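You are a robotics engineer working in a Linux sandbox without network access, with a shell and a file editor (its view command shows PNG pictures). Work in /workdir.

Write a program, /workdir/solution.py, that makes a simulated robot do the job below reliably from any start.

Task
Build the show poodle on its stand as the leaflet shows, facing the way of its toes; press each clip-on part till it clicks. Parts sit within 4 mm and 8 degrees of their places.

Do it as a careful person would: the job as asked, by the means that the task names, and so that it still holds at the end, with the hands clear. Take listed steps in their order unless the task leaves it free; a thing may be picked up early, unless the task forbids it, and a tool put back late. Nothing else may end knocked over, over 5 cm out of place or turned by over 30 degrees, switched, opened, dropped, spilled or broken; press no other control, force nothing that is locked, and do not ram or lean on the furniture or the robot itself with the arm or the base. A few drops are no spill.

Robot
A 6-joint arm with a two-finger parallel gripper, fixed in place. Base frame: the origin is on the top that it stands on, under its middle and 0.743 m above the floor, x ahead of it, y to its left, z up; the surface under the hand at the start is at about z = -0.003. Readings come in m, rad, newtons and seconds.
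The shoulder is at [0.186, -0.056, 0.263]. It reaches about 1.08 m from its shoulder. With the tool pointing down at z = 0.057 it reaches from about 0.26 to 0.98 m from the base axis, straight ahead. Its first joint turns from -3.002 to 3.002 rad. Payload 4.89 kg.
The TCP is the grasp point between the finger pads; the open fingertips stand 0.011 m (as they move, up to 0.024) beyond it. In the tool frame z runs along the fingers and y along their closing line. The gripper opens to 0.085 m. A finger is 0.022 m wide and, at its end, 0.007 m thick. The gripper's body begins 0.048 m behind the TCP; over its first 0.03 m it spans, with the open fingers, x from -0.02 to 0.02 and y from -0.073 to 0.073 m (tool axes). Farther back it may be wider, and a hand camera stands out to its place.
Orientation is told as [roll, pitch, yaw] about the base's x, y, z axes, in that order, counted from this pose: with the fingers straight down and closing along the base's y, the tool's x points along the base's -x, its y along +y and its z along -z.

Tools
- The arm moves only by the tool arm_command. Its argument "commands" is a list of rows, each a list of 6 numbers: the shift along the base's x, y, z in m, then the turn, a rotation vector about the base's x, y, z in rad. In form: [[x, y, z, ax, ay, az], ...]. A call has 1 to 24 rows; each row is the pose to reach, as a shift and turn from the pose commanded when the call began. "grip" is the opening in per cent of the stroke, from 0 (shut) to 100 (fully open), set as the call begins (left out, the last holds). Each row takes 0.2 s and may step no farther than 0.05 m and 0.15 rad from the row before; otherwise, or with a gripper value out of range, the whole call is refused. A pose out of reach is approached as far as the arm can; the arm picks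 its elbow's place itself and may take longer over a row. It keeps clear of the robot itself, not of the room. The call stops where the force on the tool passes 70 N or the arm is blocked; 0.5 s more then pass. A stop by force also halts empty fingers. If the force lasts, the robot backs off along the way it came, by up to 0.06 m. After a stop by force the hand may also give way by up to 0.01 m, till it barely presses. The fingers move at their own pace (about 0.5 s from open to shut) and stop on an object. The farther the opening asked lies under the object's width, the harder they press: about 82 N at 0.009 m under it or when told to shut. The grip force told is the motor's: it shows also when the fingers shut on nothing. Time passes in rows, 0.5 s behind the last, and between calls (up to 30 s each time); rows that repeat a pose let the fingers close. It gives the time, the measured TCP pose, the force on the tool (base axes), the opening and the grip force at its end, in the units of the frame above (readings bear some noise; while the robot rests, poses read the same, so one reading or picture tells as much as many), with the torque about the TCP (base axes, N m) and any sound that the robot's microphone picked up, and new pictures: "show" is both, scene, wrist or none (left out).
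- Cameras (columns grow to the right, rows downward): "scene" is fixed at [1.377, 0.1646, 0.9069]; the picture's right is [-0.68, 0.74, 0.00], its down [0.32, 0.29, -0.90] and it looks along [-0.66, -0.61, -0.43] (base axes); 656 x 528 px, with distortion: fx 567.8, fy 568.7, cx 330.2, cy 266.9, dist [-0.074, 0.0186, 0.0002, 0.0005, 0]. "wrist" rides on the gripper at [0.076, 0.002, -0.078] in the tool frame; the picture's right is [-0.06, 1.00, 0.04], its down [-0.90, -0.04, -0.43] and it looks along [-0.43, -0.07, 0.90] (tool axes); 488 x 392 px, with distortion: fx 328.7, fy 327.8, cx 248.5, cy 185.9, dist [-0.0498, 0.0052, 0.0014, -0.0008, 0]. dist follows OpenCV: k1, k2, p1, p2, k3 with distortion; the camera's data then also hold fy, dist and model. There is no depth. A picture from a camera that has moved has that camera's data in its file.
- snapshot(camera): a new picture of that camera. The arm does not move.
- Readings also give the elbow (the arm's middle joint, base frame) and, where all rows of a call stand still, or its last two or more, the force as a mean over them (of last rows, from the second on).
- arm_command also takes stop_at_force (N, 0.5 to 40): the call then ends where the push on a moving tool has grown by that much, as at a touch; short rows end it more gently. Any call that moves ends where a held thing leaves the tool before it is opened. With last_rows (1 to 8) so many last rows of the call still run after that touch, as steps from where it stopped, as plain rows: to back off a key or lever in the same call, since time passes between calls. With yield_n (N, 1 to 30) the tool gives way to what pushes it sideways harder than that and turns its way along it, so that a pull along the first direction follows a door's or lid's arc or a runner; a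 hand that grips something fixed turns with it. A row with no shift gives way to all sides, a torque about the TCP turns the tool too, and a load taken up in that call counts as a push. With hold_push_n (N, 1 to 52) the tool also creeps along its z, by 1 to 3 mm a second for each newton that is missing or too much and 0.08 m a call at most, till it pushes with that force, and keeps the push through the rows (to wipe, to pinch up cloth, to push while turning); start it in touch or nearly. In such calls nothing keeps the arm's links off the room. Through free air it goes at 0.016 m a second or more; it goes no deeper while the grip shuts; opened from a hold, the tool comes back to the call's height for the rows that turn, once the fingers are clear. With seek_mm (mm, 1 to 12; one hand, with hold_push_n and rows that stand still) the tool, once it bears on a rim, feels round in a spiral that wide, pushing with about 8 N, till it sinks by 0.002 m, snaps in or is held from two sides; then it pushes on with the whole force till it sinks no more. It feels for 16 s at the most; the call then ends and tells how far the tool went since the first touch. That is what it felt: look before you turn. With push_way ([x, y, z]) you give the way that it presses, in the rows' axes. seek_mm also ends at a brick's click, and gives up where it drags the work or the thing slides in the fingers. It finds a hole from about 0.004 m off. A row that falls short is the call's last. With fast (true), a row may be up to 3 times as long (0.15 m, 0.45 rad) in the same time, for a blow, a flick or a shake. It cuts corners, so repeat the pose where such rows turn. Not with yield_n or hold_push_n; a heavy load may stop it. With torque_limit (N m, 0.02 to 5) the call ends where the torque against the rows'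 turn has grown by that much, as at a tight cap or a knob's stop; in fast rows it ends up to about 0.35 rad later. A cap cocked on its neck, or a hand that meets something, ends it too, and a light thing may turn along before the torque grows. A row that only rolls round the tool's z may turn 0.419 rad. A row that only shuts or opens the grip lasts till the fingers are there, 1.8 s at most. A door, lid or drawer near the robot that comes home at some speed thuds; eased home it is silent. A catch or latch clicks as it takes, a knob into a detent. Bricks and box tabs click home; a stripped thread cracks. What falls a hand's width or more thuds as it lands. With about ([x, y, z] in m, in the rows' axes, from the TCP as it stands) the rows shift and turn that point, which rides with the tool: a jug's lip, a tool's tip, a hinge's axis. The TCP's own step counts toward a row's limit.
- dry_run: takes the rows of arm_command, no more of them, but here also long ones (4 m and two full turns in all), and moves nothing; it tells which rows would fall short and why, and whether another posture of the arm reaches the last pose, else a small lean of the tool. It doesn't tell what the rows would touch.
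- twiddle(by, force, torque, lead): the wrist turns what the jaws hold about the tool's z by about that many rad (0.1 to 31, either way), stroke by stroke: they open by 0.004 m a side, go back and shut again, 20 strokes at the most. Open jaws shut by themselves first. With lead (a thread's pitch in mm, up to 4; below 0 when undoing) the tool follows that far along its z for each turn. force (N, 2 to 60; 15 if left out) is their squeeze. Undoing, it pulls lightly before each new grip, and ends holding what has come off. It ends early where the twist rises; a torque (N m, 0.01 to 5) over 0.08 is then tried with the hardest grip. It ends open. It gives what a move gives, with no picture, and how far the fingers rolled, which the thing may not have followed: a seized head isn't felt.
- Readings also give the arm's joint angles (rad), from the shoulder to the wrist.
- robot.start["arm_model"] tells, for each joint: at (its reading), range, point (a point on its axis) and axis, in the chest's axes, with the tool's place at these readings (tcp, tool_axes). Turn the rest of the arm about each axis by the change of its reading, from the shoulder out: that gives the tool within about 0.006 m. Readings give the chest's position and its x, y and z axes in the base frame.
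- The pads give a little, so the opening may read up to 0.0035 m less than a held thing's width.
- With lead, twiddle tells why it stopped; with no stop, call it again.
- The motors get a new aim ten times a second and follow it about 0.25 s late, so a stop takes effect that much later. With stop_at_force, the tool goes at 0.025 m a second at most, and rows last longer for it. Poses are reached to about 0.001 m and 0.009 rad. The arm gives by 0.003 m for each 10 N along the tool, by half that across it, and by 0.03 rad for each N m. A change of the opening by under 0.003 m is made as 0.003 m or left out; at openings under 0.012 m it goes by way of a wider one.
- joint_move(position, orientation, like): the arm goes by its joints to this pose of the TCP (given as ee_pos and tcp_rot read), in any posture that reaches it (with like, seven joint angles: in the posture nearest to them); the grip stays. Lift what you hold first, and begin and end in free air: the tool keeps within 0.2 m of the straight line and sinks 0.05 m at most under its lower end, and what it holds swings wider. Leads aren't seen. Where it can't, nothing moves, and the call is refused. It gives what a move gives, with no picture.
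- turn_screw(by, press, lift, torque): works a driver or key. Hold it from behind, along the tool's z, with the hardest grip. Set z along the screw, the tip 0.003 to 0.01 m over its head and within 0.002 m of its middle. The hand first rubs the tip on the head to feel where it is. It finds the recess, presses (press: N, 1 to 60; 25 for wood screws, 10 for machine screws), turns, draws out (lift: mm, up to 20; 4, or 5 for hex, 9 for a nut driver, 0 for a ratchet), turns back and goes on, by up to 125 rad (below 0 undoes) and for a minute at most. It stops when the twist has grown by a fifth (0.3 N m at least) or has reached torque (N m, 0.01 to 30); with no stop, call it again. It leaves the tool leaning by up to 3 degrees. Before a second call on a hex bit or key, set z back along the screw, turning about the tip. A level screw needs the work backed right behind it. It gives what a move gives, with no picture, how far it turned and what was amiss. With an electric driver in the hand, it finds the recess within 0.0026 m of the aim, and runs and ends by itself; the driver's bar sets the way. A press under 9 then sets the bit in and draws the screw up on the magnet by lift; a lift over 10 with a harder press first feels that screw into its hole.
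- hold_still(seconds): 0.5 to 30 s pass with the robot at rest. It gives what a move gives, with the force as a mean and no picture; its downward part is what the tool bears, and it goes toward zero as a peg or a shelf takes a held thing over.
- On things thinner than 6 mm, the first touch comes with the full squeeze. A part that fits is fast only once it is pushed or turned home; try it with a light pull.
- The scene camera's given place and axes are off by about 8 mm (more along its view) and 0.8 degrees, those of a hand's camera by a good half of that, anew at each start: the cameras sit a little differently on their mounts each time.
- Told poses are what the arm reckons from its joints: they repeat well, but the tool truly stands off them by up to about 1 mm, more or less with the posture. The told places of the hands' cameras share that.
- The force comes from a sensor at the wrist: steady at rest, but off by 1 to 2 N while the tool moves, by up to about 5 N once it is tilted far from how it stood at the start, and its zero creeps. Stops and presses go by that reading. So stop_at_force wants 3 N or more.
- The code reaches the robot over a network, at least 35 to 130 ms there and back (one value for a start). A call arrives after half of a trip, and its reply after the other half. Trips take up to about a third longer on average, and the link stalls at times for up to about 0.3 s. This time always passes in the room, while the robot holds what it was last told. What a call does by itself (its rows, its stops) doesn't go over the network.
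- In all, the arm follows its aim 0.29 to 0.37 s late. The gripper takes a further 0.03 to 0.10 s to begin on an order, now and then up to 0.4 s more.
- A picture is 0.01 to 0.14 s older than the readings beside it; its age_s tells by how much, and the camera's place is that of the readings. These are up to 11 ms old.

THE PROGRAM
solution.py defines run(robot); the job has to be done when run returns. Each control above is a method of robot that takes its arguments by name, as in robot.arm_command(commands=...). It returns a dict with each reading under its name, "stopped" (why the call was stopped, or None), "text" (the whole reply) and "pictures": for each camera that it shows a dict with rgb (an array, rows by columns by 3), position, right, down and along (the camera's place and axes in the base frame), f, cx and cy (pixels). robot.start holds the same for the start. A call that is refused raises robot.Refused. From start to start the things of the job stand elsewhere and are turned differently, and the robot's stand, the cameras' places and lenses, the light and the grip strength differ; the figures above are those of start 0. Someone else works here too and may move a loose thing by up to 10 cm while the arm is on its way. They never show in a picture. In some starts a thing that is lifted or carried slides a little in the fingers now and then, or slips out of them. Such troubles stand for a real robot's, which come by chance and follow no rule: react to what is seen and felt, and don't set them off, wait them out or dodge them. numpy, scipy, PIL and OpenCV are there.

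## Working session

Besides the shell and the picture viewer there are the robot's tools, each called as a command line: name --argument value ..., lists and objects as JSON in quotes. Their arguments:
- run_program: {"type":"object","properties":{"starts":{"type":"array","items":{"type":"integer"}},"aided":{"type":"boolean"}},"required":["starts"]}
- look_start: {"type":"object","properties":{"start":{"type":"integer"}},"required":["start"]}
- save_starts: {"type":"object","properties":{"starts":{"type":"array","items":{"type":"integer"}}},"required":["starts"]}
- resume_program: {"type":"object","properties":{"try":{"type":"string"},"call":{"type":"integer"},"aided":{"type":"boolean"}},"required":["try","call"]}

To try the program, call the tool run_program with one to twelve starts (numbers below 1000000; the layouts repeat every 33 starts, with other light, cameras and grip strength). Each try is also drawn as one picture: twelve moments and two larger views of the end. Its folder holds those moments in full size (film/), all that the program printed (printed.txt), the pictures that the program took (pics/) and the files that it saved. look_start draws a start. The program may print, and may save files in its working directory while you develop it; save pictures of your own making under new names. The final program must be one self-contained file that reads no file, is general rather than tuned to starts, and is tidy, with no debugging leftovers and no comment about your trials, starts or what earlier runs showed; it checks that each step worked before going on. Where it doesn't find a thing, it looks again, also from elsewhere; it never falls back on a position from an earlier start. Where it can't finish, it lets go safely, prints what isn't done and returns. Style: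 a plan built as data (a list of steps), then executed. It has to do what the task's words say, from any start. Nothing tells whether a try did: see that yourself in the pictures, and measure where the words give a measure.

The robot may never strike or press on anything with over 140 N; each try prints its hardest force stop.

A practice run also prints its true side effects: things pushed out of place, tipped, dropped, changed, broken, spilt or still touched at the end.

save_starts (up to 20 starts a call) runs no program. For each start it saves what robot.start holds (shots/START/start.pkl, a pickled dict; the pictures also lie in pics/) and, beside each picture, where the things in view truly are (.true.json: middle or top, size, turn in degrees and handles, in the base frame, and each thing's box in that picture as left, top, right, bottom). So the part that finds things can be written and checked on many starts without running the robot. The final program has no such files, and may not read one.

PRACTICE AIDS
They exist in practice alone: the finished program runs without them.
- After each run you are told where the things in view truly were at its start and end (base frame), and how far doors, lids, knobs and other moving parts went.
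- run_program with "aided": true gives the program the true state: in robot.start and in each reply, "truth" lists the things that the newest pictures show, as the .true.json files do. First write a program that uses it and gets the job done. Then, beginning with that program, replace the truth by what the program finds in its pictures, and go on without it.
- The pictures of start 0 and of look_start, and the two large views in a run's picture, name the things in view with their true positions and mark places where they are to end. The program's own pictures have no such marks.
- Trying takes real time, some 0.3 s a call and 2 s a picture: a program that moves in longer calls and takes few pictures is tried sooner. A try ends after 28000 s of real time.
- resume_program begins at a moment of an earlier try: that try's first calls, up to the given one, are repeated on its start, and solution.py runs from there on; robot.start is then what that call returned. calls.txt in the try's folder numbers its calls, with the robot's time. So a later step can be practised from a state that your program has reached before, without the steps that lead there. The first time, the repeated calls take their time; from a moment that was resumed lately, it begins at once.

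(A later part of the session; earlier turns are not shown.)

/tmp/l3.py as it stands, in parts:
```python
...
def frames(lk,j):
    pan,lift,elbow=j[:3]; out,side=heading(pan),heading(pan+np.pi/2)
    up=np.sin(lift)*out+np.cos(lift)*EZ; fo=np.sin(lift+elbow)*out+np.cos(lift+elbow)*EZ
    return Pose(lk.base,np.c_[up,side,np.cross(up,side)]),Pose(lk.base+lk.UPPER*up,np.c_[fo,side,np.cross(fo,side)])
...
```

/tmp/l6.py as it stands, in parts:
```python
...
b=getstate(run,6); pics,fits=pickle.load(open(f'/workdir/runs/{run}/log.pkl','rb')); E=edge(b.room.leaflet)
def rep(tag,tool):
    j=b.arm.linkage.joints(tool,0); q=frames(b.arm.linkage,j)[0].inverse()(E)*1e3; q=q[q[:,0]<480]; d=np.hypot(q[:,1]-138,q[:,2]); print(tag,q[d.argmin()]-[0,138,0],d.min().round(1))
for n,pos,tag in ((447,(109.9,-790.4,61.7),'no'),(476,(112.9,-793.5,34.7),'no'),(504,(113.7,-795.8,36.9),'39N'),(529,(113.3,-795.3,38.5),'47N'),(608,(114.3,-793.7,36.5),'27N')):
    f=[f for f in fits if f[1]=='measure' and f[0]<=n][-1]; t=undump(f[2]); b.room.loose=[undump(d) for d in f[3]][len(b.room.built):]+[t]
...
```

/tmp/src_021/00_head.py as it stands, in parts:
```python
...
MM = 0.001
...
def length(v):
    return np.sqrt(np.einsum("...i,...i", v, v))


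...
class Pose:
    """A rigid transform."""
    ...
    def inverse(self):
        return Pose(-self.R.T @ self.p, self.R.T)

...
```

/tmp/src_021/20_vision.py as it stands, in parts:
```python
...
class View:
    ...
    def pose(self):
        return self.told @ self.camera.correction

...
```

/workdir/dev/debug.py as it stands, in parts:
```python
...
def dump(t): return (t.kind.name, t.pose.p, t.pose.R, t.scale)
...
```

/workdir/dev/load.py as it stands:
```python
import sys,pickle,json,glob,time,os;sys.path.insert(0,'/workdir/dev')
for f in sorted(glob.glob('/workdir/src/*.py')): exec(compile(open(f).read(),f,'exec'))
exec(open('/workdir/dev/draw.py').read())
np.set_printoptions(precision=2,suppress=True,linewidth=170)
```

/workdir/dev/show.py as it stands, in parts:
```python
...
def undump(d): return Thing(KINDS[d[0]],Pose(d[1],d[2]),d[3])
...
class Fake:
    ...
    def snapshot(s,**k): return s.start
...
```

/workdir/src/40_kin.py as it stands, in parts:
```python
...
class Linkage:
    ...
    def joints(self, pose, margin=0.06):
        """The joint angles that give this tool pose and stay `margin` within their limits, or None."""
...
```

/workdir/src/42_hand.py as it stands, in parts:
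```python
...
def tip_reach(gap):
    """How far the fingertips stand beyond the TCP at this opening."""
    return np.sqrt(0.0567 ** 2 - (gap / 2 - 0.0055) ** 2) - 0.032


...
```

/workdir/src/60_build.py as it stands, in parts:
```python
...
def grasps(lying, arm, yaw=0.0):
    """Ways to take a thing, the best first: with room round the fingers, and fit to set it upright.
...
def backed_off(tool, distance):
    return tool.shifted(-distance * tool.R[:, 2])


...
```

```bash
cat /tmp/g0.txt /tmp/g1.txt | sort -n -k1,1 -k2,2
```

```text
2 6 foreleg [ 495. -652.    2.] leaf [-282.    2.] tilt 88 m-12 w23 o42 s1 yaw0.4 tilt27
2 14 ear [ 266. -140.    4.] leaf [270.  99.] tilt 81 m-41 w25 o38 s1 yaw0.4 tilt30
3 5 hind leg [ 420. -786.   10.] leaf [-319.    9.] tilt 81 m-12 w34 o52 s2 yaw0.4 tilt33
3 7 foreleg [ 451. -850.   11.] leaf [-389.   -6.] tilt 99 m-22 w18 o85 s2 yaw0.8 tilt33
5 7 foreleg [ 349. -747.    4.] leaf [-367.   11.] tilt 86 m-12 w19 o61 s1 yaw-0.4 tilt33
6 3 ankle cuff [ 673. -780.    7.] leaf [-460. -183.] tilt 90 m-16 w27 o43 s2 yaw0.0 tilt25
6 6 foreleg [ 451. -696.    5.] leaf [-322.   10.] tilt 89 None
6 7 MISSING
7 4 hind leg [ 354. -786.    8.] leaf [-331.   21.] tilt 81 m-12 w34 o52 s2 yaw-0.4 tilt27
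7 7 foreleg [ 429. -736.   13.] leaf [-291.  -61.] tilt 87 m-12 w22 o46 s2 yaw0.4 tilt12
7 17 MISSING
8 16 MISSING
10 3 ankle cuff [ 519. -887.   15.] leaf [-428. -224.] tilt 2 None
10 4 hind leg [ 321. -875.    7.] leaf [-409.  -27.] tilt 80 None
11 14 ear [ 298. -380.    6.] leaf [113. -93.] tilt 83 m-31 w24 o32 s1 yaw0.4 tilt30
12 4 hind leg [ 172. -828.    6.] leaf [-251.  -11.] tilt 82 m-12 w32 o39 s1 yaw0.4 tilt23
12 16 tail [ 309. -177.    8.] leaf [ 404. -124.] tilt 88 m-18 w13 o29 s2 yaw0.0 tilt0
14 4 hind leg [ 269. -845.    7.] leaf [-317.   10.] tilt 80 None
14 5 hind leg [ 240. -913.    7.] leaf [-384.   41.] tilt 82 None
14 7 foreleg [ 282. -908.    3.] leaf [-380.   -1.] tilt 86 None
15 4 hind leg [ 241. -763.   13.] leaf [-265.   30.] tilt 82 m-30 w16 o85 s2 yaw0.8 tilt25
16 16 tail [351. 113.   7.] leaf [283. -45.] tilt 89 m-17 w46 o57 s2 yaw0.0 tilt20
17 5 hind leg [ 108. -856.    9.] leaf [-355.  -30.] tilt 82 m-27 w32 o38 s2 yaw0.0 tilt26
17 7 foreleg [ 115. -744.    5.] leaf [-245.   -5.] tilt 87 m-17 w72 o82 s2 yaw0.0 tilt31
17 16 tail [ 309. -138.   10.] leaf [391. -21.] tilt 90 m-19 w13 o29 s2 yaw0.0 tilt17
19 7 foreleg [ 200. -845.    2.] leaf [-403.  -28.] tilt 88 m-13 w21 o43 s2 yaw-0.4 tilt23
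20 6 foreleg [ -22. -822.    8.] leaf [-293.   70.] tilt 88 m-12 w22 o44 s1 yaw0.4 tilt39
20 13 ear [  61. -269.   10.] leaf [265. 116.] tilt 81 None
21 2 ankle cuff [ 303. -922.   13.] leaf [-429. -179.] tilt 1 None
21 7 foreleg [ 153. -853.    2.] leaf [-401.  -16.] tilt 88 m-13 w20 o43 s2 yaw0.4 tilt27
22 14 ear [ 368. -304.    1.] leaf [157. -91.] tilt 87 m-17 w36 o52 s2 yaw0.0 tilt38
23 5 hind leg [ 342. -813.   14.] leaf [-349.   -1.] tilt 81 m-17 w33 o53 s1 yaw-0.8 tilt27
23 6 foreleg [ 235. -743.   10.] leaf [-260.   91.] tilt 87 m-20 w18 o85 s2 yaw0.8 tilt27
23 16 MISSING
24 16 tail [460. 200.   4.] leaf [ 386. -191.] tilt 91 m-16 w13 o29 s2 yaw0.0 tilt11
25 4 hind leg [ 417. -851.    9.] leaf [-391.   41.] tilt 81 m-38 w35 o53 s2 yaw-0.4 tilt16
25 5 hind leg [ 410. -714.   10.] leaf [-255.   20.] tilt 82 m-30 w35 o51 s1 yaw0.0 tilt30
26 13 ear [ 292. -133.    2.] leaf [262.  80.] tilt 81 m-10 w24 o43 s1 yaw0.4 tilt47
28 16 MISSING
29 3 ankle cuff [797. 685.   6.] leaf [-529. -233.] tilt 1 None
29 16 tail [ 37. 381.   7.] leaf [275. -82.] tilt 89 m-16 w47 o57 s2 yaw0.0 tilt31
30 7 foreleg [ 639. -432.    4.] leaf [-256.   16.] tilt 88 m-19 w16 o67 s2 yaw-0.4 tilt38
30 17 MISSING
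32 6 foreleg [ 150. -859.   10.] leaf [-341.  104.] tilt 88 m-13 w23 o47 s2 yaw-0.4 tilt12
32 14 ear [ 374. -418.   11.] leaf [122. -70.] tilt 100 m-31 w26 o35 s2 yaw-0.4 tilt25
```

```bash
cd /workdir && cat > /tmp/l7.py <<'E'
exec(open('/tmp/l6.py').read().split('for n,pos,tag')[0])
import re
T={}
for l in open('runs/021_start32/trace.txt'):
    m=re.match(r'  #(\d+) t\d+ \d+ \[(.*?)\].*?-> \[(.*?)\]',l)
    if m: T[int(m[1])]=(np.array(m[2].split(),float),np.array(m[3].split(),float))
for n0,n1,tag in ((446,450,'no'),(475,478,'no'),(502,506,'39N'),(528,531,'47N'),(607,610,'27N'),(658,661,'27N')):
    f=[f for f in fits if f[1]=='measure' and f[0]<=n0][-1]; t=undump(f[2]); b.room.loose=[undump(d) for d in f[3]][len(b.room.built):]+[t]
    b.arm.reading=[p for p in pics if p['n']<=n0][-1]['reading']
    pos=b.arm.pose.p*1e3+sum(T[n][0] for n in range(n0,n1+1) if n in T)
    G=grasps(t,b.arm); R=[]
    for g in G:
        rise = max(-g.tool.inverse()(t.cloud)[:, 2].min() + tip_reach(g.opening), 0); r=backed_off(g.tool, min(rise, 0.045) + 0.012); R.append((length(r.p*1e3-pos),r))
    R.sort(key=lambda x:x[0]); print(len(G),[round(float(r[0]),1) for r in R[:8]],pos,T[n1][1]); rep(tag+' commanded',R[0][1]); tool=Pose(T[n1][1]*MM,R[0][1].R); rep(tag+' actual',tool)
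    j=b.arm.linkage.joints(tool,0); print(j.round(2).tolist()); q=frames(b.arm.linkage,j)[0].inverse()(E)*1e3; print('at elbow',q[np.abs(q[:,0]-425).argmin()]-[0,138,0])
E
python3 /tmp/l7.py; ls runs/021_start25/film | head -20
```

```text
16 [0.0, 0.0, 5.7, 5.7, 11.5, 11.5, 11.8, 11.8] [ 109.9 -790.8   61.1] [ 109.9 -790.4   61.7]
no commanded [280.8   0.8 -53.3] 53.3
no actual [280.6   0.8 -54.5] 54.5
[-1.71, 1.37, 0.27, 1.12, 1.47, -0.71]
at elbow [423.2   5.  -83.5]
28 [0.1, 0.1, 0.1, 0.1, 0.7, 1.8, 2.8, 2.8] [ 113.2 -793.    34.4] [ 112.9 -793.6   34.7]
no commanded [259.8  27.6 -77.7] 82.5
no actual [259.9  27.7 -77.1] 81.9
[-1.81, 1.27, 0.59, 1.34, 1.14, -2.43]
at elbow [ 423.6   49.2 -127.4]
26 [0.1, 1.8, 1.8, 1.8, 1.8, 2.4, 2.5, 4.5] [ 113.6 -794.1   32.7] [ 113.7 -795.8   36.9]
39N commanded [264.2  33.1 -43.1] 54.4
39N actual [264.6  33.  -41.6] 53.1
[-1.83, 1.41, 0.34, 1.09, 1.06, 0.64]
at elbow [422.5  56.3 -68. ]
31 [0.1, 0.8, 0.8, 0.8, 0.8, 2.1, 2.1, 2.1] [ 113.5 -794.3   34.1] [ 113.3 -795.3   38.5]
47N commanded [264.3  33.  -43. ] 54.2
47N actual [264.4  33.  -42.5] 53.8
[-1.83, 1.4, 0.34, 1.09, 1.06, 0.62]
at elbow [427.5  57.1 -70.3]
21 [0.1, 0.9, 0.9, 2.1, 2.1, 2.4, 2.4, 28.8] [ 114.8 -793.3   34.2] [ 114.3 -793.7   36.5]
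27N commanded [264.3  32.7 -44.2] 55.0
27N actual [264.3  32.8 -44.1] 55.0
[-1.82, 1.4, 0.36, 1.1, 1.06, 0.64]
at elbow [427.2  56.8 -72.9]
21 [0.1, 0.7, 0.7, 2.1, 2.1, 2.4, 2.4, 28.8] [ 114.5 -793.4   34.3] [ 114.8 -793.8   36.9]
27N commanded [264.4  32.7 -43.6] 54.5
27N actual [264.5  32.6 -43.7] 54.5
[-1.82, 1.4, 0.35, 1.1, 1.06, 0.64]
at elbow [427.5  56.4 -72.3]
00_0s.png
01_42s.png
02_124s.png
03_177s.png
04_274s.png
05_382s.png
06_586s.png
07_805s.png
08_996s.png
09_1164s.png
10_1434s.png
11_1661s.png
```

```bash
cd /workdir && cat > solution.py <<'E'
import pickle
def run(robot):
    s=robot.start
    print({k:v for k,v in s.items() if k in ('joint angles','ee_pos','tcp_rot','elbow') or 'lean' in k})
    p=robot.snapshot(camera='scene')
    pickle.dump(({k:v for k,v in s.items() if k!='pictures'},p['pictures']),open('at.pkl','wb'))
E
```

```text
(no output)
```

resume_program --try "021_start25" --call 272

```text
start 25: the program ran to its end; ended at 401 s after 1 calls; force stops 0; side effects: poodle leaflet is still touched; picture: runs/025_start25/film.png
truly, at the start (base frame, m): poodle stand middle [0.506, -0.432, 0.038], turned 101.0 degrees; ankle cuff middle [0.71, -0.717, 0.019], turned 122.0 degrees; ankle cuff middle [0.528, -0.779, 0.019], turned -178.0 degrees; ankle cuff middle [0.531, -0.045, 0.019], turned 51.0 degrees; ankle cuff middle [0.67, -0.6, 0.019], turned -164.0 degrees; poodle body middle [0.641, -0.821, 0.061], turned -83.0 degrees; poodle neck middle [0.616, -0.059, 0.018], turned 176.0 degrees; mane ring middle [0.368, -0.068, 0.016], turned -164.0 degrees; model collar middle [0.423, -0.182, 0.01], turned -94.0 degrees; foreleg middle [0.463, -0.728, 0.017], turned 63.0 degrees; foreleg middle [0.482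, -0.592, 0.016], turned -58.0 degrees; hind leg middle [0.409, -0.714, 0.01], turned 158.0 degrees; hind leg middle [0.416, -0.851, 0.01], turned 178.0 degrees; poodle head middle [0.549, -0.185, 0.031], turned -48.0 degrees; poodle ear middle [0.273, -0.211, 0.008], turned -70.0 degrees; poodle ear middle [0.514, -0.237, 0.024], turned 66.0 degrees
truly, at the end (base frame, m): poodle stand middle [0.507, -0.432, 0.038], turned 102.0 degrees; ankle cuff middle [0.513, -0.371, 0.044], turned 10.0 degrees; ankle cuff middle [0.476, -0.379, 0.044], turned -152.0 degrees; ankle cuff middle [0.499, -0.492, 0.044], turned -20.0 degrees; ankle cuff middle [0.536, -0.484, 0.044], turned -123.0 degrees; poodle body middle [0.641, -0.821, 0.061], turned -83.0 degrees; poodle neck middle [0.616, -0.059, 0.018], turned 176.0 degrees; mane ring middle [0.368, -0.068, 0.016], turned -164.0 degrees; model collar middle [0.423, -0.183, 0.01], turned -94.0 degrees; foreleg middle [0.463, -0.728, 0.017], turned 50.0 degrees; foreleg middle [0.482, -0.592, 0.016], turned -58.0 degrees; hind leg middle [0.409, -0.714, 0.01], turned 158.0 degrees; hind leg middle [0.416, -0.851, 0.01], turned 178.0 degrees; poodle head middle [0.549, -0.185, 0.031], turned -48.0 degrees; poodle ear middle [0.273, -0.211, 0.008], turned -70.0 degrees; poodle ear middle [0.514, -0.237, 0.024], turned 66.0 degrees
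{'ee_pos': [0.4088, -0.8413, 0.032], 'tcp_rot': [-0.403, -0.19, 1.52], 'joint angles': [-1.438, 1.407, 0.0, 0.349, 1.646, 1.14, -2.943], 'elbow': [0.1221, -0.4151, 0.333], 'the upper arm leant on something, up to 49 N': ''}
```

resume_program --try "021_start8" --call 907

```text
start 8: the program ran to its end; ended at 1373 s after 1 calls; force stops 0; side effects: poodle body is still touched; picture: runs/026_start8/film.png
truly, at the start (base frame, m): poodle stand middle [0.362, -0.494, 0.028], turned 155.0 degrees; ankle cuff middle [0.275, -0.876, 0.011], turned -147.0 degrees; ankle cuff middle [0.303, -0.825, 0.011], turned 8.0 degrees; ankle cuff middle [0.327, -0.755, 0.011], turned -127.0 degrees; ankle cuff middle [0.369, -0.724, 0.011], turned 41.0 degrees; poodle body middle [0.432, -0.873, 0.049], turned 20.0 degrees; poodle neck middle [0.572, -0.376, 0.01], turned 163.0 degrees; mane ring middle [0.543, -0.22, 0.009], turned -69.0 degrees; model collar middle [0.502, -0.369, 0.003], turned -93.0 degrees; foreleg middle [0.24, -0.749, 0.008], turned -162.0 degrees; foreleg middle [0.21, -0.846, 0.008], turned -104.0 degrees; hind leg middle [0.198, -0.661, 0.004], turned -103.0 degrees; hind leg middle [0.153, -0.809, 0.008], turned -169.0 degrees; poodle head middle [0.445, -0.313, 0.022], turned 71.0 degrees; poodle ear middle [0.267, -0.281, 0.002], turned 150.0 degrees; poodle ear middle [0.323, -0.324, 0.009], turned -25.0 degrees
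truly, at the end (base frame, m): poodle stand middle [0.362, -0.494, 0.028], turned 155.0 degrees; ankle cuff middle [0.415, -0.5, 0.034], turned -125.0 degrees; ankle cuff middle [0.401, -0.531, 0.034], turned 10.0 degrees; poodle body middle [0.361, -0.493, 0.158], turned 154.0 degrees; hind leg middle [0.401, -0.531, 0.082], turned 58.0 degrees; hind leg middle [0.415, -0.5, 0.082], turned 69.0 degrees; poodle head middle [0.3, -0.464, 0.221], turned 154.0 degrees; poodle ear middle [0.299, -0.501, 0.218], turned 52.0 degrees; poodle ear middle [0.392, -0.307, 0.016], turned 59.0 degrees; topknot middle [0.433, -0.235, 0.011], turned 88.0 degrees; poodle tail middle [0.31, -0.203, 0.003], turned 34.0 degrees; tail pompon middle [0.546, -0.307, 0.01], turned -52.0 degrees; head parts board middle [0.436, -0.288, -0.001], turned 76.0 degrees; poodle leaflet middle [0.102, -0.51, 0.124], turned 75.0 degrees; puzzle base middle [0.292, -0.16, -0.354], turned 76.0 degrees
{'ee_pos': [0.4047, -0.3197, 0.0273], 'tcp_rot': [-0.002, 1.054, -0.789], 'joint angles': [-0.958, 0.941, 0.0, 1.426, 1.318, 1.721, -0.084], 'elbow': [0.2631, -0.277, 0.513], 'the forearm leant on something, up to 35 N': ''}
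```

```bash
cd /workdir && wc -l src/*.py dev/*.py && cat dev/build.sh && cat src/00_head.py src/40_kin.py
```

```text
   100 src/00_head.py
    46 src/10_solids.py
   160 src/15_parts.py
   234 src/20_vision.py
    55 src/30_mats.py
   221 src/32_find.py
    80 src/40_kin.py
    44 src/42_hand.py
   119 src/44_room.py
   243 src/46_arm.py
   240 src/50_survey.py
   485 src/60_build.py
    23 dev/allgrasp.py
    16 dev/brief.py
     9 dev/cramped.py
    92 dev/debug.py
    14 dev/draw.py
     7 dev/ed.py
    63 dev/exp_survey.py
   110 dev/fitshape.py
    13 dev/geo.py
    32 dev/hooks.py
    34 dev/lib0.py
     4 dev/load.py
    16 dev/mont.py
     9 dev/moves.py
    58 dev/show.py
    10 dev/slips.py
    33 dev/t_find.py
    16 dev/things0.py
    14 dev/tr.py
  2600 total
#!/bin/bash
# usage: build.sh final | build.sh [LAST] [RUN STEP]
cd /workdir
if [ "$1" = final ]; then cat src/*.py > solution.py; exit; fi
R=None; [ -n "$2" ] && R="('$2',$3)" && python3 -c "import pickle;print('resume call',pickle.load(open('runs/$2/state$3.pkl','rb'))['n'])"
(cat src/*.py; echo; echo "LAST=${1:-18}; RESUME=$R"; echo 'HOOKS=r"""'; cat dev/hooks.py $EXTRA; echo '"""'; cat dev/debug.py) > solution.py
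python3 -c "import solution"
"""Builds the show poodle on its stand, as its leaflet shows.

The hand camera surveys the bench and is calibrated on what it sees. Parts are found by fitting
the outlines of their shapes to the pictures. A part that lies is first stood up on a free spot;
then it is taken from above, measured in the hand, set on its pin and pressed home.
"""
import itertools
from collections import namedtuple
from contextlib import suppress
from functools import cached_property

import cv2
import numpy as np
from scipy import ndimage
from scipy.spatial import ConvexHull, cKDTree
from scipy.spatial.transform import Rotation

MM = 0.001
EX, EY, EZ = np.eye(3)
TOOL_DOWN = np.diag([-1.0, 1.0, -1.0])


class Trouble(Exception):
    """Something did not work out; it may be tried again."""


class Lost(Exception):
    """Something that the job needs is nowhere to be seen."""


def best_first(entries):
    """Tuples that begin with a score, sorted."""
    return sorted(entries, key=lambda entry: -entry[0])


# ---------------------------------------------------------------------------------- geometry

def unit(v):
    v = np.asarray(v, float)
    return v / np.maximum(length(v), 1e-12)[..., None]


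def length(v):
    return np.sqrt(np.einsum("...i,...i", v, v))


def turn(rotvec):
    return Rotation.from_rotvec(rotvec).as_matrix()


def rotvec_of(matrix):
    return Rotation.from_matrix(matrix).as_rotvec()


def heading(angle):
    return np.array([np.cos(angle), np.sin(angle), 0.0])


def bearing(v):
    return float(np.arctan2(v[1], v[0]))


def angle_between(a, b):
    return float(np.arccos(np.clip(unit(a) @ unit(b), -1, 1)))


def swing(a, b):
    """The shortest rotation that takes direction a to direction b."""
    axis = np.cross(a, b)
    if length(axis) < 1e-9:
        axis = np.cross(a, EX if abs(unit(a)[0]) < 0.9 else EY)
    return turn(unit(axis) * angle_between(a, b))


class Pose:
    """A rigid transform."""

    def __init__(self, p=(0, 0, 0), R=None):
        self.p = np.array(p, float)
        self.R = np.eye(3) if R is None else np.array(R, float)

    def __matmul__(self, other):
        return Pose(self.p + self.R @ other.p, self.R @ other.R)

    def __call__(self, points):
        return np.asarray(points) @ self.R.T + self.p

    def inverse(self):
        return Pose(-self.R.T @ self.p, self.R.T)

    def shifted(self, shift):
        return Pose(self.p + shift, self.R)

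    def matches(self, other):
        return length(self.p - other.p) < 1e-5 and np.abs(self.R - other.R).max() < 1e-5

    def towards(self, other, share):
        return Pose(self.p + share * (other.p - self.p), turn(share * rotvec_of(other.R @ self.R.T)) @ self.R)


# ----------------------------------------------------------------------------------- the arm

class Linkage:
    """The arm's geometry, in the posture with the elbow up and the wrist outward."""

    UPPER, FORE, SIDE, WRIST, TOOL = 0.425, 0.392, 0.134, 0.100, 0.242
    GIRTH = 0.153  # the wrist stays this far from the shoulder and its column

    def __init__(self, start):
        model = start["arm_model"]
        self.base = np.add(start["chest position"], model["point"][0])
        self.limits = np.delete(np.array(model["range"], float), 2, 0)
        self.limits[2, 0] = 0.19
        self.limits[4] = 0.24, np.pi - 0.24

    def joints(self, pose, margin=0.06):
        """The joint angles that give this tool pose and stay `margin` within their limits, or None."""
        x, _, z = pose.R.T
        centre = pose.p - self.TOOL * z - self.base
        if length(centre[:2]) < self.SIDE + 0.02:
            return None
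        pan = bearing(centre) - np.arcsin(self.SIDE / length(centre[:2]))
        out, side = heading(pan), heading(pan + np.pi / 2)
        pitch = np.arctan2(z @ out, z[2]) % (2 * np.pi) - np.pi / 2
        link = np.sin(pitch) * out + np.cos(pitch) * EZ
        far, high = (centre - self.WRIST * link) @ out, centre[2] - self.WRIST * link[2]
        cosine = (far ** 2 + high ** 2 - self.UPPER ** 2 - self.FORE ** 2) / (2 * self.UPPER * self.FORE)
        if abs(cosine) >= 1 or np.hypot(far, max(high, 0)) < self.GIRTH + 0.3 * margin:
            return None
        elbow = np.arccos(cosine)
        lift = np.arctan2(far, high) - np.arctan2(self.FORE * np.sin(elbow), self.UPPER + self.FORE * cosine)
        angles = np.array([pan, lift, elbow, lift + elbow + np.pi / 2 - pitch, np.arccos(np.clip(z @ side, -1, 1)),
                           np.arctan2(pose.R[:, 1] @ link, -x @ link)])
        return angles if np.minimum(angles - self.limits[:, 0], self.limits[:, 1] - angles).min() > margin else None

    def chain(self, angles):
        """The tool pose at these angles, and the links as rounded boxes: (middle, axes, half sides of the core, radius)."""
        pan, lift, elbow, bend, cant, roll = angles
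        out, side = heading(pan), heading(pan + np.pi / 2)
        upper, under, fore, below, link, drop = (np.sin(a + b) * out + np.cos(a + b) * EZ for a in
                                                 (lift, lift + elbow, lift + elbow + np.pi / 2 - bend) for b in (0, np.pi / 2))
        knee = self.base + self.UPPER * upper
        wrist = knee + self.FORE * fore
        centre = wrist + self.SIDE * side + self.WRIST * link
        z = np.sin(cant) * drop + np.cos(cant) * side
        x = -np.cos(roll) * link - np.sin(roll) * np.cross(z, link)
        R = np.c_[x, np.cross(z, x), z]
        links = [((self.base + knee) / 2 + 0.138 * side, np.c_[upper, side, under], (0.252, 0.052, 0.039), 0.02),
                 ((knee + wrist) / 2 - 0.005 * fore, np.c_[fore, side, below], (0.231, 0.05, 0.039), 0.02),
                 (wrist + self.SIDE / 2 * side, np.c_[side, link, drop], (0.067, 0, 0), 0.053),
                 (centre - 0.06 * link, np.c_[side, link, drop], (0, 0.06, 0), 0.053),
                 (centre + 0.045 * z, R, (0, 0, 0.065), 0.053)]
        return Pose(centre + self.TOOL * z, R), links

    def sweep(self, first, last):
        """Tool poses from one set of joint angles to another."""
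        count = int(np.ceil(max(np.abs((last - first) * [22, 20, 14, 8, 8, 7.5]).max(), 1)))
        return [self.chain(first + (last - first) * (k + 1) / count)[0] for k in range(count)]


def rows_through(start, poses, step, spin=0.14):
    """Poses from `start` through `poses`, at most `step` and `spin` apart."""
    path = []
    for pose in poses:
        count = int(np.ceil(max(length(pose.p - start.p) / step, length(rotvec_of(pose.R @ start.R.T)) / spin, 1)))
        path += [start.towards(pose, (k + 1) / count) for k in range(count)]
        start = pose
    return path


def as_commands(start, poses):
    """Rows for these poses; their turns count on past half a circle."""
    rows, before = [], np.zeros(3)
    for pose in poses:
        short = rotvec_of(pose.R @ start.R.T)
        before = min(short, short - 2 * np.pi * unit(short), key=lambda rotvec: length(rotvec - before))
        rows.append(np.r_[pose.p - start.p, before].tolist())
    return rows
```

```bash
cd /workdir && cat src/42_hand.py src/44_room.py src/46_arm.py
```

```text
STROKE = 0.085


def tip_reach(gap):
    """How far the fingertips stand beyond the TCP at this opening."""
    return np.sqrt(0.0567 ** 2 - (gap / 2 - 0.0055) ** 2) - 0.032


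def hand_boxes(gap):
    """The hand as boxes (low and high corner, tool frame), to be mirrored in y; the pad comes first."""
    y, tip = gap / 2 / MM, tip_reach(gap) / MM
    return MM * np.array([
        [(-11, y, tip - 14), (11, y + 8, tip)],
        [(-11, y, tip - 38), (11, y + 14, tip - 14)],
        [(-19, y - 2, tip - 55), (19, y + 29, tip - 36)],
        [(-20, 0.6 * y, -48), (20, 70, tip - 55)],
        [(-20, -70, -95), (20, 70, -48)],
        [(-52, -40, -145), (40, 40, -82)],
        [(30, -28, -135), (100, 28, -76)],
        [(-54, -45, -270), (54, 45, -115)]])


def to_link(points, link):
    middle, axes, core, radius = link
    return length(np.maximum(np.abs((points - middle) @ axes) - core, 0)).min(initial=1) - radius


def to_forearm(tool, links):
    """The spare room between the wide open hand and the arm's own forearm."""
    return to_link(tool(list(itertools.product((-0.02, 0.02), (-0.073, 0.073), (-0.095, -0.055, -0.015)))), links[1])


def pinched(points, tip):
    """Where the pads, which reach to `tip`, meet these points (tool frame) along the closing line."""
    between = points[(np.abs(points[:, 0]) < 0.011) & (np.abs(points[:, 2] - tip + 0.018) < 0.019), 1]
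    return between.min(initial=0), between.max(initial=0)


def fingers(tool, gap):
    """The fingers as a thing that blocks the hand camera's sight."""
    boxes = hand_boxes(gap)[:3] / MM + [[-1], [1]]
    return Thing(Kind("fingers", [block(*(box * [1, side, 1]).T, "steel") for box in boxes for side in (1, -1)]), tool)


class Room:
    """What is known of the bench and the things on it."""

    def __init__(self):
        self.bench, self.scale = 0.0, 1.0
        self.mats, self.leaflet = [], None
        self.built, self.loose, self.missing = [], [], []
        self.pegs = np.zeros((0, 3))

    @property
    def things(self):
        return self.built + self.loose

    @property
    def head(self):
        """The built head and what rides on it; it can swivel on the neck."""
        return [thing for thing in self.built if thing.kind in (HEAD, EAR, TOPKNOT)]

    def besides(self, thing):
        return [other for other in self.things if other is not thing]

    def seat(self, step):
        """Where the step's part belongs."""
        carrier = next(thing for thing in self.built if thing.kind is step.carrier)
        return Pose(carrier.world(np.array(step.seat) * MM), carrier.pose.R)

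    def lose(self, thing):
        """Notes that a loose part is not where it was thought to be."""
        self.loose.remove(thing)
        self.missing.append(thing)

    def floor(self, points):
        on_mat = np.zeros(np.shape(points)[:-1], bool)
        for mat in self.mats:
            on_mat |= mat.beyond(points) < Mat.RIM_WIDTH
        height = Mat.FELT * on_mat
        if self.built:
            plate = STAND.pieces[0].points.max(0)
            height = np.where(np.all(np.abs(self.built[0].local(points)[..., :2]) < plate[:2], -1), plate[2] * self.scale, height)
        return self.bench + height

    def obstacles(self, without=None):
        solid = [thing.cloud for thing in self.things + [self.leaflet] if thing not in (None, without)]
        solid += [self.pegs + 2 * MM * heading(angle) + share * Mat.PEG * EZ for angle in np.arange(4) * np.pi / 2 for share in (0.5, 1)]
        return Obstacles(np.vstack([mat.rim for mat in self.mats] + solid), self.floor)

    def outside(self, points):
        """How far the points lie outside the stretch of bench that the mats span."""
        corners = [mat.pose(np.c_[mat.half * [(1, 1), (1, -1), (-1, 1), (-1, -1)], np.zeros(4)]) for mat in self.mats]
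        hull = ConvexHull(np.vstack(corners)[:, :2]).equations
        return (points[..., :2] @ hull[:, :2].T + hull[:, 2]).max(-1)

    def escapes(self, thing):
        """Level shifts that bring a hemmed-in thing into the open, the best first."""
        tree, found = self.obstacles(thing).tree, []
        for angle in np.arange(36) * np.pi / 18:
            shifts = np.arange(0, 0.13, 0.004)[:, None] * heading(angle)
            space, outside = tree.query(thing.centre + shifts)[0], self.outside(thing.centre + shifts)
            passable = (np.minimum.accumulate(space) > 0.7 * space[0]) & (outside < max(outside[0], -0.03) + 0.01)
            gain = np.minimum(space * passable, thing.kind.radius + 0.015) - space[0] - 0.06 * length(shifts)
            found.append((gain.max(), shifts[gain.argmax()]))
        return [shift for gain, shift in best_first(found) if gain > 2 * MM]

    def free_spots(self, radius, near, base):
        """Clear, level places within easy reach for setting a part down, the best first."""
        chart = Chart(np.mean([mat.pose.p for mat in self.mats], 0), 0.45, 0.01)
        points = chart.points(self.floor(chart.points(0.0)))
        solid = self.obstacles().points
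        space, elbowroom = (cKDTree(solid[solid[:, 2] > self.bench + low, :2]).query(chart.xy)[0] for low in (0, 0.07))
        reach = length(chart.xy - base[:2])
        score = (np.minimum(space, radius + 0.05) + 1.5 * (points[..., 2] - self.bench) - 0.04 * length(points - near)
                 - 0.3 * np.maximum(np.abs(reach - 0.58) - 0.17, 0) - 0.2 * np.maximum(0.14 - elbowroom, 0))
        score[(self.outside(points) > -0.025) | (space < radius + 0.008)] = -1
        return [points[cell] for cell in chart.peaks(score, 0.03, -0.5, 8)]


class Obstacles:
    """Measures how far the arm and what it carries stay from a cloud of points and the floor."""

    MARGINS = MM * np.array([1, 1.5, 3, 4, 5, 8, 8, 8])
    CORNERS = np.array(list(itertools.product((0, 1), repeat=3)))

    def __init__(self, points, floor):
        self.points, self.floor = np.vstack([(0, 0, -9), points[points[:, 2].argsort()]]), floor
        self.tree, self.heights, self.squares = cKDTree(self.points), self.points[:, 2].copy(), length(self.points) ** 2

    @classmethod
    def to_points(cls, tool, gap, points):
        local = tool.R.T @ points.T - (tool.p @ tool.R)[:, None]
        local[1] = np.abs(local[1])
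        return min(np.maximum(low - local, local - high).max(0).min(initial=1) - margin
                   for (low, high), margin in zip(hand_boxes(gap)[..., None], cls.MARGINS))

    @classmethod
    def above(cls, tool, gap, floor):
        """The hand's spare height over a floor, for the pads and for the rest."""
        corners = hand_boxes(gap)[:, cls.CORNERS, np.arange(3)]
        corners = tool(np.concatenate([corners, corners * [1, -1, 1]], 1))
        heights = (corners[..., 2] - floor(corners)).min(1)
        return heights[0] - 0.3 * MM, (heights - cls.MARGINS)[1:].min()

    def to_hand(self, tool, gap):
        middle = tool((0.02, 0, -0.06))
        near = self.squares - self.points @ (2 * middle) < 0.14 ** 2 - middle @ middle
        return self.to_points(tool, gap, self.points.compress(near, 0))

    def to_links(self, links):
        spare = []
        for link in links:
            middle, axes, core, radius = link
            lowest = middle[2] - np.abs(axes[2]) @ core - radius
            spare += [to_link(self.points[np.searchsorted(self.heights, lowest - 0.03):], link), lowest - 0.025]
        return min(spare) - 6 * MM

    def to_load(self, thing):
        points = thing.world(thing.kind.cloud[::3])
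        return min(self.tree.query(points, distance_upper_bound=0.04)[0].min(), (points[:, 2] - self.floor(points)).min())


class Dropped(Trouble):
    """The held part has left the fingers."""

    def __init__(self, thing):
        super().__init__(f"the {thing.kind.name} slipped out of the fingers")
        self.thing = thing


class Arm:
    """Moves the robot clear of what the room holds. `load` is the held thing, in the tool frame."""

    GIVE = np.array([0.15, 0.15, 0.38]) * MM  # for each newton
    BERTH = 0.02  # kept from everything on the way
    SIDESTEPS = [np.zeros(3)] + [0.025 * heading(angle) for angle in np.arange(8) * np.pi / 4]

    def __init__(self, robot, room):
        self.robot, self.room = robot, room
        self.reading = robot.start
        self.linkage, self.camera = Linkage(robot.start), Camera()
        self.load, self.clicks, self.stride = None, 0, 0.048
        self.mount = self.pose.inverse() @ self.picture().told

    @property
    def pose(self):
        return Pose(self.reading["ee_pos"], Rotation.from_euler("xyz", self.reading["tcp_rot"]).as_matrix() @ TOOL_DOWN)

    @property
    def gap(self):
        return min(self.reading["finger_gap"], STROKE)

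    @property
    def force(self):
        return np.array(self.reading["contact_force"])

    @property
    def joints(self):
        solved = self.linkage.joints(self.pose, 0)
        return np.delete(self.reading["joint angles"], 2) if solved is None else solved

    @property
    def held(self):
        thing = self.load.at(self.pose @ self.load.pose)
        if thing.kind.soft:
            thing.squash(self.pose.R[:, 1], self.gap + 0.5 * MM)
        return thing

    def picture(self):
        view = View(self.robot.snapshot(camera="wrist")["pictures"]["wrist"], self.camera)
        view.add_screen(fingers(self.pose, self.gap))
        if self.room.leaflet:
            view.add_screen(self.room.leaflet)
        return view

    def command(self, rows, **options):
        try:
            self.reading = self.robot.arm_command(commands=rows, **options)
        except self.robot.Refused as refusal:
            raise Trouble(f"a move was refused ({refusal})") from refusal
        self.clicks += any(sound in str(self.reading.get("heard")) for sound in ("snap", "click"))
        if self.load and self.reading["grasp_force"] < 3:
            thing, self.load = self.load.at(self.held.pose), None
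            raise Dropped(thing)
        return not self.reading["stopped"]

    def rest(self, rows=2, **options):
        return self.command([[0.0] * 6] * rows, **options)

    def grip(self, gap):
        self.rest(3, grip=float(np.clip(100 * gap / STROKE, 0, 100)))

    def follow(self, poses, step=0.048, **options):
        """Goes straight from pose to pose; tells whether it got there without a stop."""
        start = self.pose
        path = rows_through(start, poses, step) + poses[-1:]
        for first in range(0, len(path), 21):
            part = path[first:first + 21]
            if not self.command(as_commands(start, part), **options) or length(part[-1].p - self.pose.p) > 0.02:
                return False
            start = part[-1]
        return True

    def feel_to(self, goal, step, force):
        """Goes gently to the goal, on past mere brushes; False if something stands in the way."""
        idle = self.force
        for _ in range(3):
            if self.follow([goal], step, stop_at_force=force) or length(goal.p - self.pose.p) < 1.5 * MM:
                return True
            if length(self.force - idle) > force:
                break
        return False

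    def settle(self, goal, tolerance):
        """Takes out what is left between the tool and its goal; False if it bears on something."""
        idle = self.force
        for _ in range(3):
            if length(goal.p - self.pose.p) < tolerance and length(rotvec_of(goal.R @ self.pose.R.T)) < 0.005:
                break
            self.follow([goal], 0.01)
            if length(self.force - idle) > 3.5:
                return False
        return True

    def shift(self, shift):
        self.follow([self.pose.shifted(shift)], 0.01)

    def push(self, idle, force, lowest):
        """Pushes straight down, bit by bit, up to this force over the `idle` reading or till it clicks."""
        clicks = self.clicks
        for _ in range(25):
            felt = self.force - idle
            if self.clicks > clicks or felt[2] > force or self.pose.p[2] < lowest:
                break
            self.shift(self.GIVE * np.r_[felt[:2], -np.clip(force - felt[2], 3, 7)])

    def ease(self, idle):
        """Gives way till hardly any force is left on the tool."""
        for _ in range(4):
            if length(self.force - idle) < 2.5:
                break
            self.shift(self.GIVE * (self.force - idle))

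    def allows(self, poses):
        """Whether the robot can go through these poses without meeting itself."""
        chosen = [poses[k] for k in np.unique(np.linspace(0, len(poses) - 1, 24).round().astype(int))]
        try:
            return "would fall short" not in self.robot.dry_run(commands=as_commands(self.pose, chosen))
        except self.robot.Refused:
            return False

    def clearance(self, tool, gap, obstacles):
        """The least spare room round hand and arm at this pose; the pads may come near the floor."""
        joints = self.linkage.joints(tool, 0)
        if joints is None:
            return -1.0
        pads, rest = obstacles.above(tool, gap, obstacles.floor)
        links = self.linkage.chain(joints)[1]
        return min(8 * pads, rest, obstacles.to_hand(tool, gap), obstacles.to_links(links), 4 * to_forearm(tool, links))

    def raised(self, pose, height):
        """Joint angles for the pose lifted to this height, drawn to mid-reach as far as need be."""
        lifted = pose.shifted(EZ * max(height - pose.p[2], 0))
        outward = (lifted.p - self.linkage.TOOL * pose.R[:, 2] - self.linkage.base) * [1, 1, 0]
        for share in np.linspace(0, 1, 11):
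            joints = self.linkage.joints(lifted.shifted(share * (0.5 * unit(outward) - outward)), 0.025)
            if joints is not None:
                return joints
        return None

    def ascent(self, pose, heights, free):
        """A free way up from the pose through as many of the heights as can be; it steps aside where it must."""
        path = [pose]
        for height in heights:
            options = ((self.raised(path[-1].shifted(aside), height), berth)
                       for berth in (self.BERTH, 0.01, 0.003) for aside in self.SIDESTEPS)
            options = ((self.linkage.chain(joints)[0], berth) for joints, berth in options if joints is not None)
            higher = next((option for option, berth in options if free([path[-1], option], berth)), None)
            if higher is None:
                break
            path.append(higher)
        return path[1:]

    def routes(self, goal, gap):
        """Ways to the goal that keep clear of the things on the bench, the lowest first."""
        start, obstacles = self.pose, self.room.obstacles()

        def spare(pose):
            room = self.clearance(pose, gap, obstacles)
            return min(room, obstacles.to_load(self.load.at(pose @ self.load.pose))) if self.load else room

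        ends = [(pose, max(spare(pose), -0.01)) for pose in (start, goal)]

        def free(poses, berth=self.BERTH):
            return all(spare(pose) > min([berth] + [room - 0.002 + 0.12 * length(pose.p - end.p) for end, room in ends])
                       for pose in rows_through(poses[0], poses[1:], 0.025))

        low, high = sorted((start.p[2], goal.p[2]))
        heights = high + 0.035 * np.arange(np.ceil((low - high) / 0.035), max((0.52 - high) / 0.035, 1))
        up, down = (self.ascent(pose, heights, free) for pose in (start, goal))
        levels = [level for level in range(min(len(up), len(down))) if heights[level] >= high]
        for level, detour in [(level, False) for level in levels] + [(level, True) for level in levels[-3:]]:
            stops = [self.linkage.joints(pose, 0) for pose in (up[level], down[level])]
            if detour:
                stops[1:1] = [np.r_[stop[0], 0.1, 1.45, 1.55, np.pi / 2, stop[5]] for stop in stops]
            across = [up[level]] + [pose for pair in itertools.pairwise(stops) for pose in self.linkage.sweep(*pair)]
            path = up[:level] + across + down[:level][::-1] + [goal]
            path = [pose for before, pose in zip([start] + path, path) if not pose.matches(before)] or [goal]
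            if free(across):
                yield path

    def travel(self, goal, gap=None):
        """Goes to the goal through free air, to end with the fingers `gap` apart; False if there is no way."""
        gap = self.gap if gap is None else gap
        routes = self.routes(goal, min(gap, self.gap)) if self.effort(goal) < np.inf else ()
        path = next(filter(self.allows, itertools.islice(routes, 0, 12, 3)), None)
        if path is None:
            return False
        if gap < self.gap - MM:
            self.grip(gap)
        if not self.follow(path, self.stride):
            self.stride = 0.015
            raise Trouble(f"the arm was stopped on its way ({self.reading['stopped']})")
        if gap > self.gap + MM and not self.load:
            self.grip(gap)
        return True

    def rise(self, height):
        """Goes up to this height, as straight as the reach allows."""
        joints = self.raised(self.pose, height)
        return self.follow([self.pose.shifted(0.02 * EZ)] if joints is None else self.linkage.sweep(self.joints, joints))

    def effort(self, goal):
        """The largest turn of a joint on the way to the goal; infinite if it is out of reach."""
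        joints = self.linkage.joints(goal)
        return np.inf if joints is None else np.abs(joints - self.joints).max()

    def eye_pose(self, target, distance, azimuth, slant):
        """The tool pose that aims the camera at the target, towards `azimuth` and `slant` off plumb."""
        along = np.sin(slant) * heading(azimuth) - np.cos(slant) * EZ
        right = heading(azimuth + np.pi / 2)
        return Pose(target - distance * along, np.c_[right, np.cross(along, right), along]) @ self.mount.inverse()

    def look(self, target, distance, count, slants=(0.35, 0.6, 0.85), known=(), subject=None):
        """Pictures of the target from directions well apart from each other and from `known` views."""
        obstacles, blockers = self.room.obstacles(), self.room.obstacles(subject).tree
        options = []
        for azimuth, slant, extra in itertools.product(np.arange(16) * np.pi / 8, slants, (0, 0.05, 0.12, 0.2)):
            tool = self.eye_pose(target, distance + extra, azimuth, slant)
            if self.clearance(tool, STROKE, obstacles) > 0.018:
                way = unit(tool(self.mount.p) - target)
                sight = blockers.query(target + np.arange(0.035, distance + extra, 0.01)[:, None] * way)[0].min()
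                options.append((tool, way, -4 * extra - 50 * max(0.018 - sight, 0)))
        views = []
        while options and len(views) < count:
            ways = [view.pose.p - target for view in (*known, *views)]
            options.sort(key=lambda option: option[2] - 0.08 * self.effort(option[0])
                         + min([1.2] + [angle_between(option[1], way) for way in ways]))
            if self.travel(options.pop()[0], None if self.load else STROKE):
                views.append(self.picture())
                if self.load:
                    views[-1].add_screen(self.held)
        return views or [self.picture()]
```

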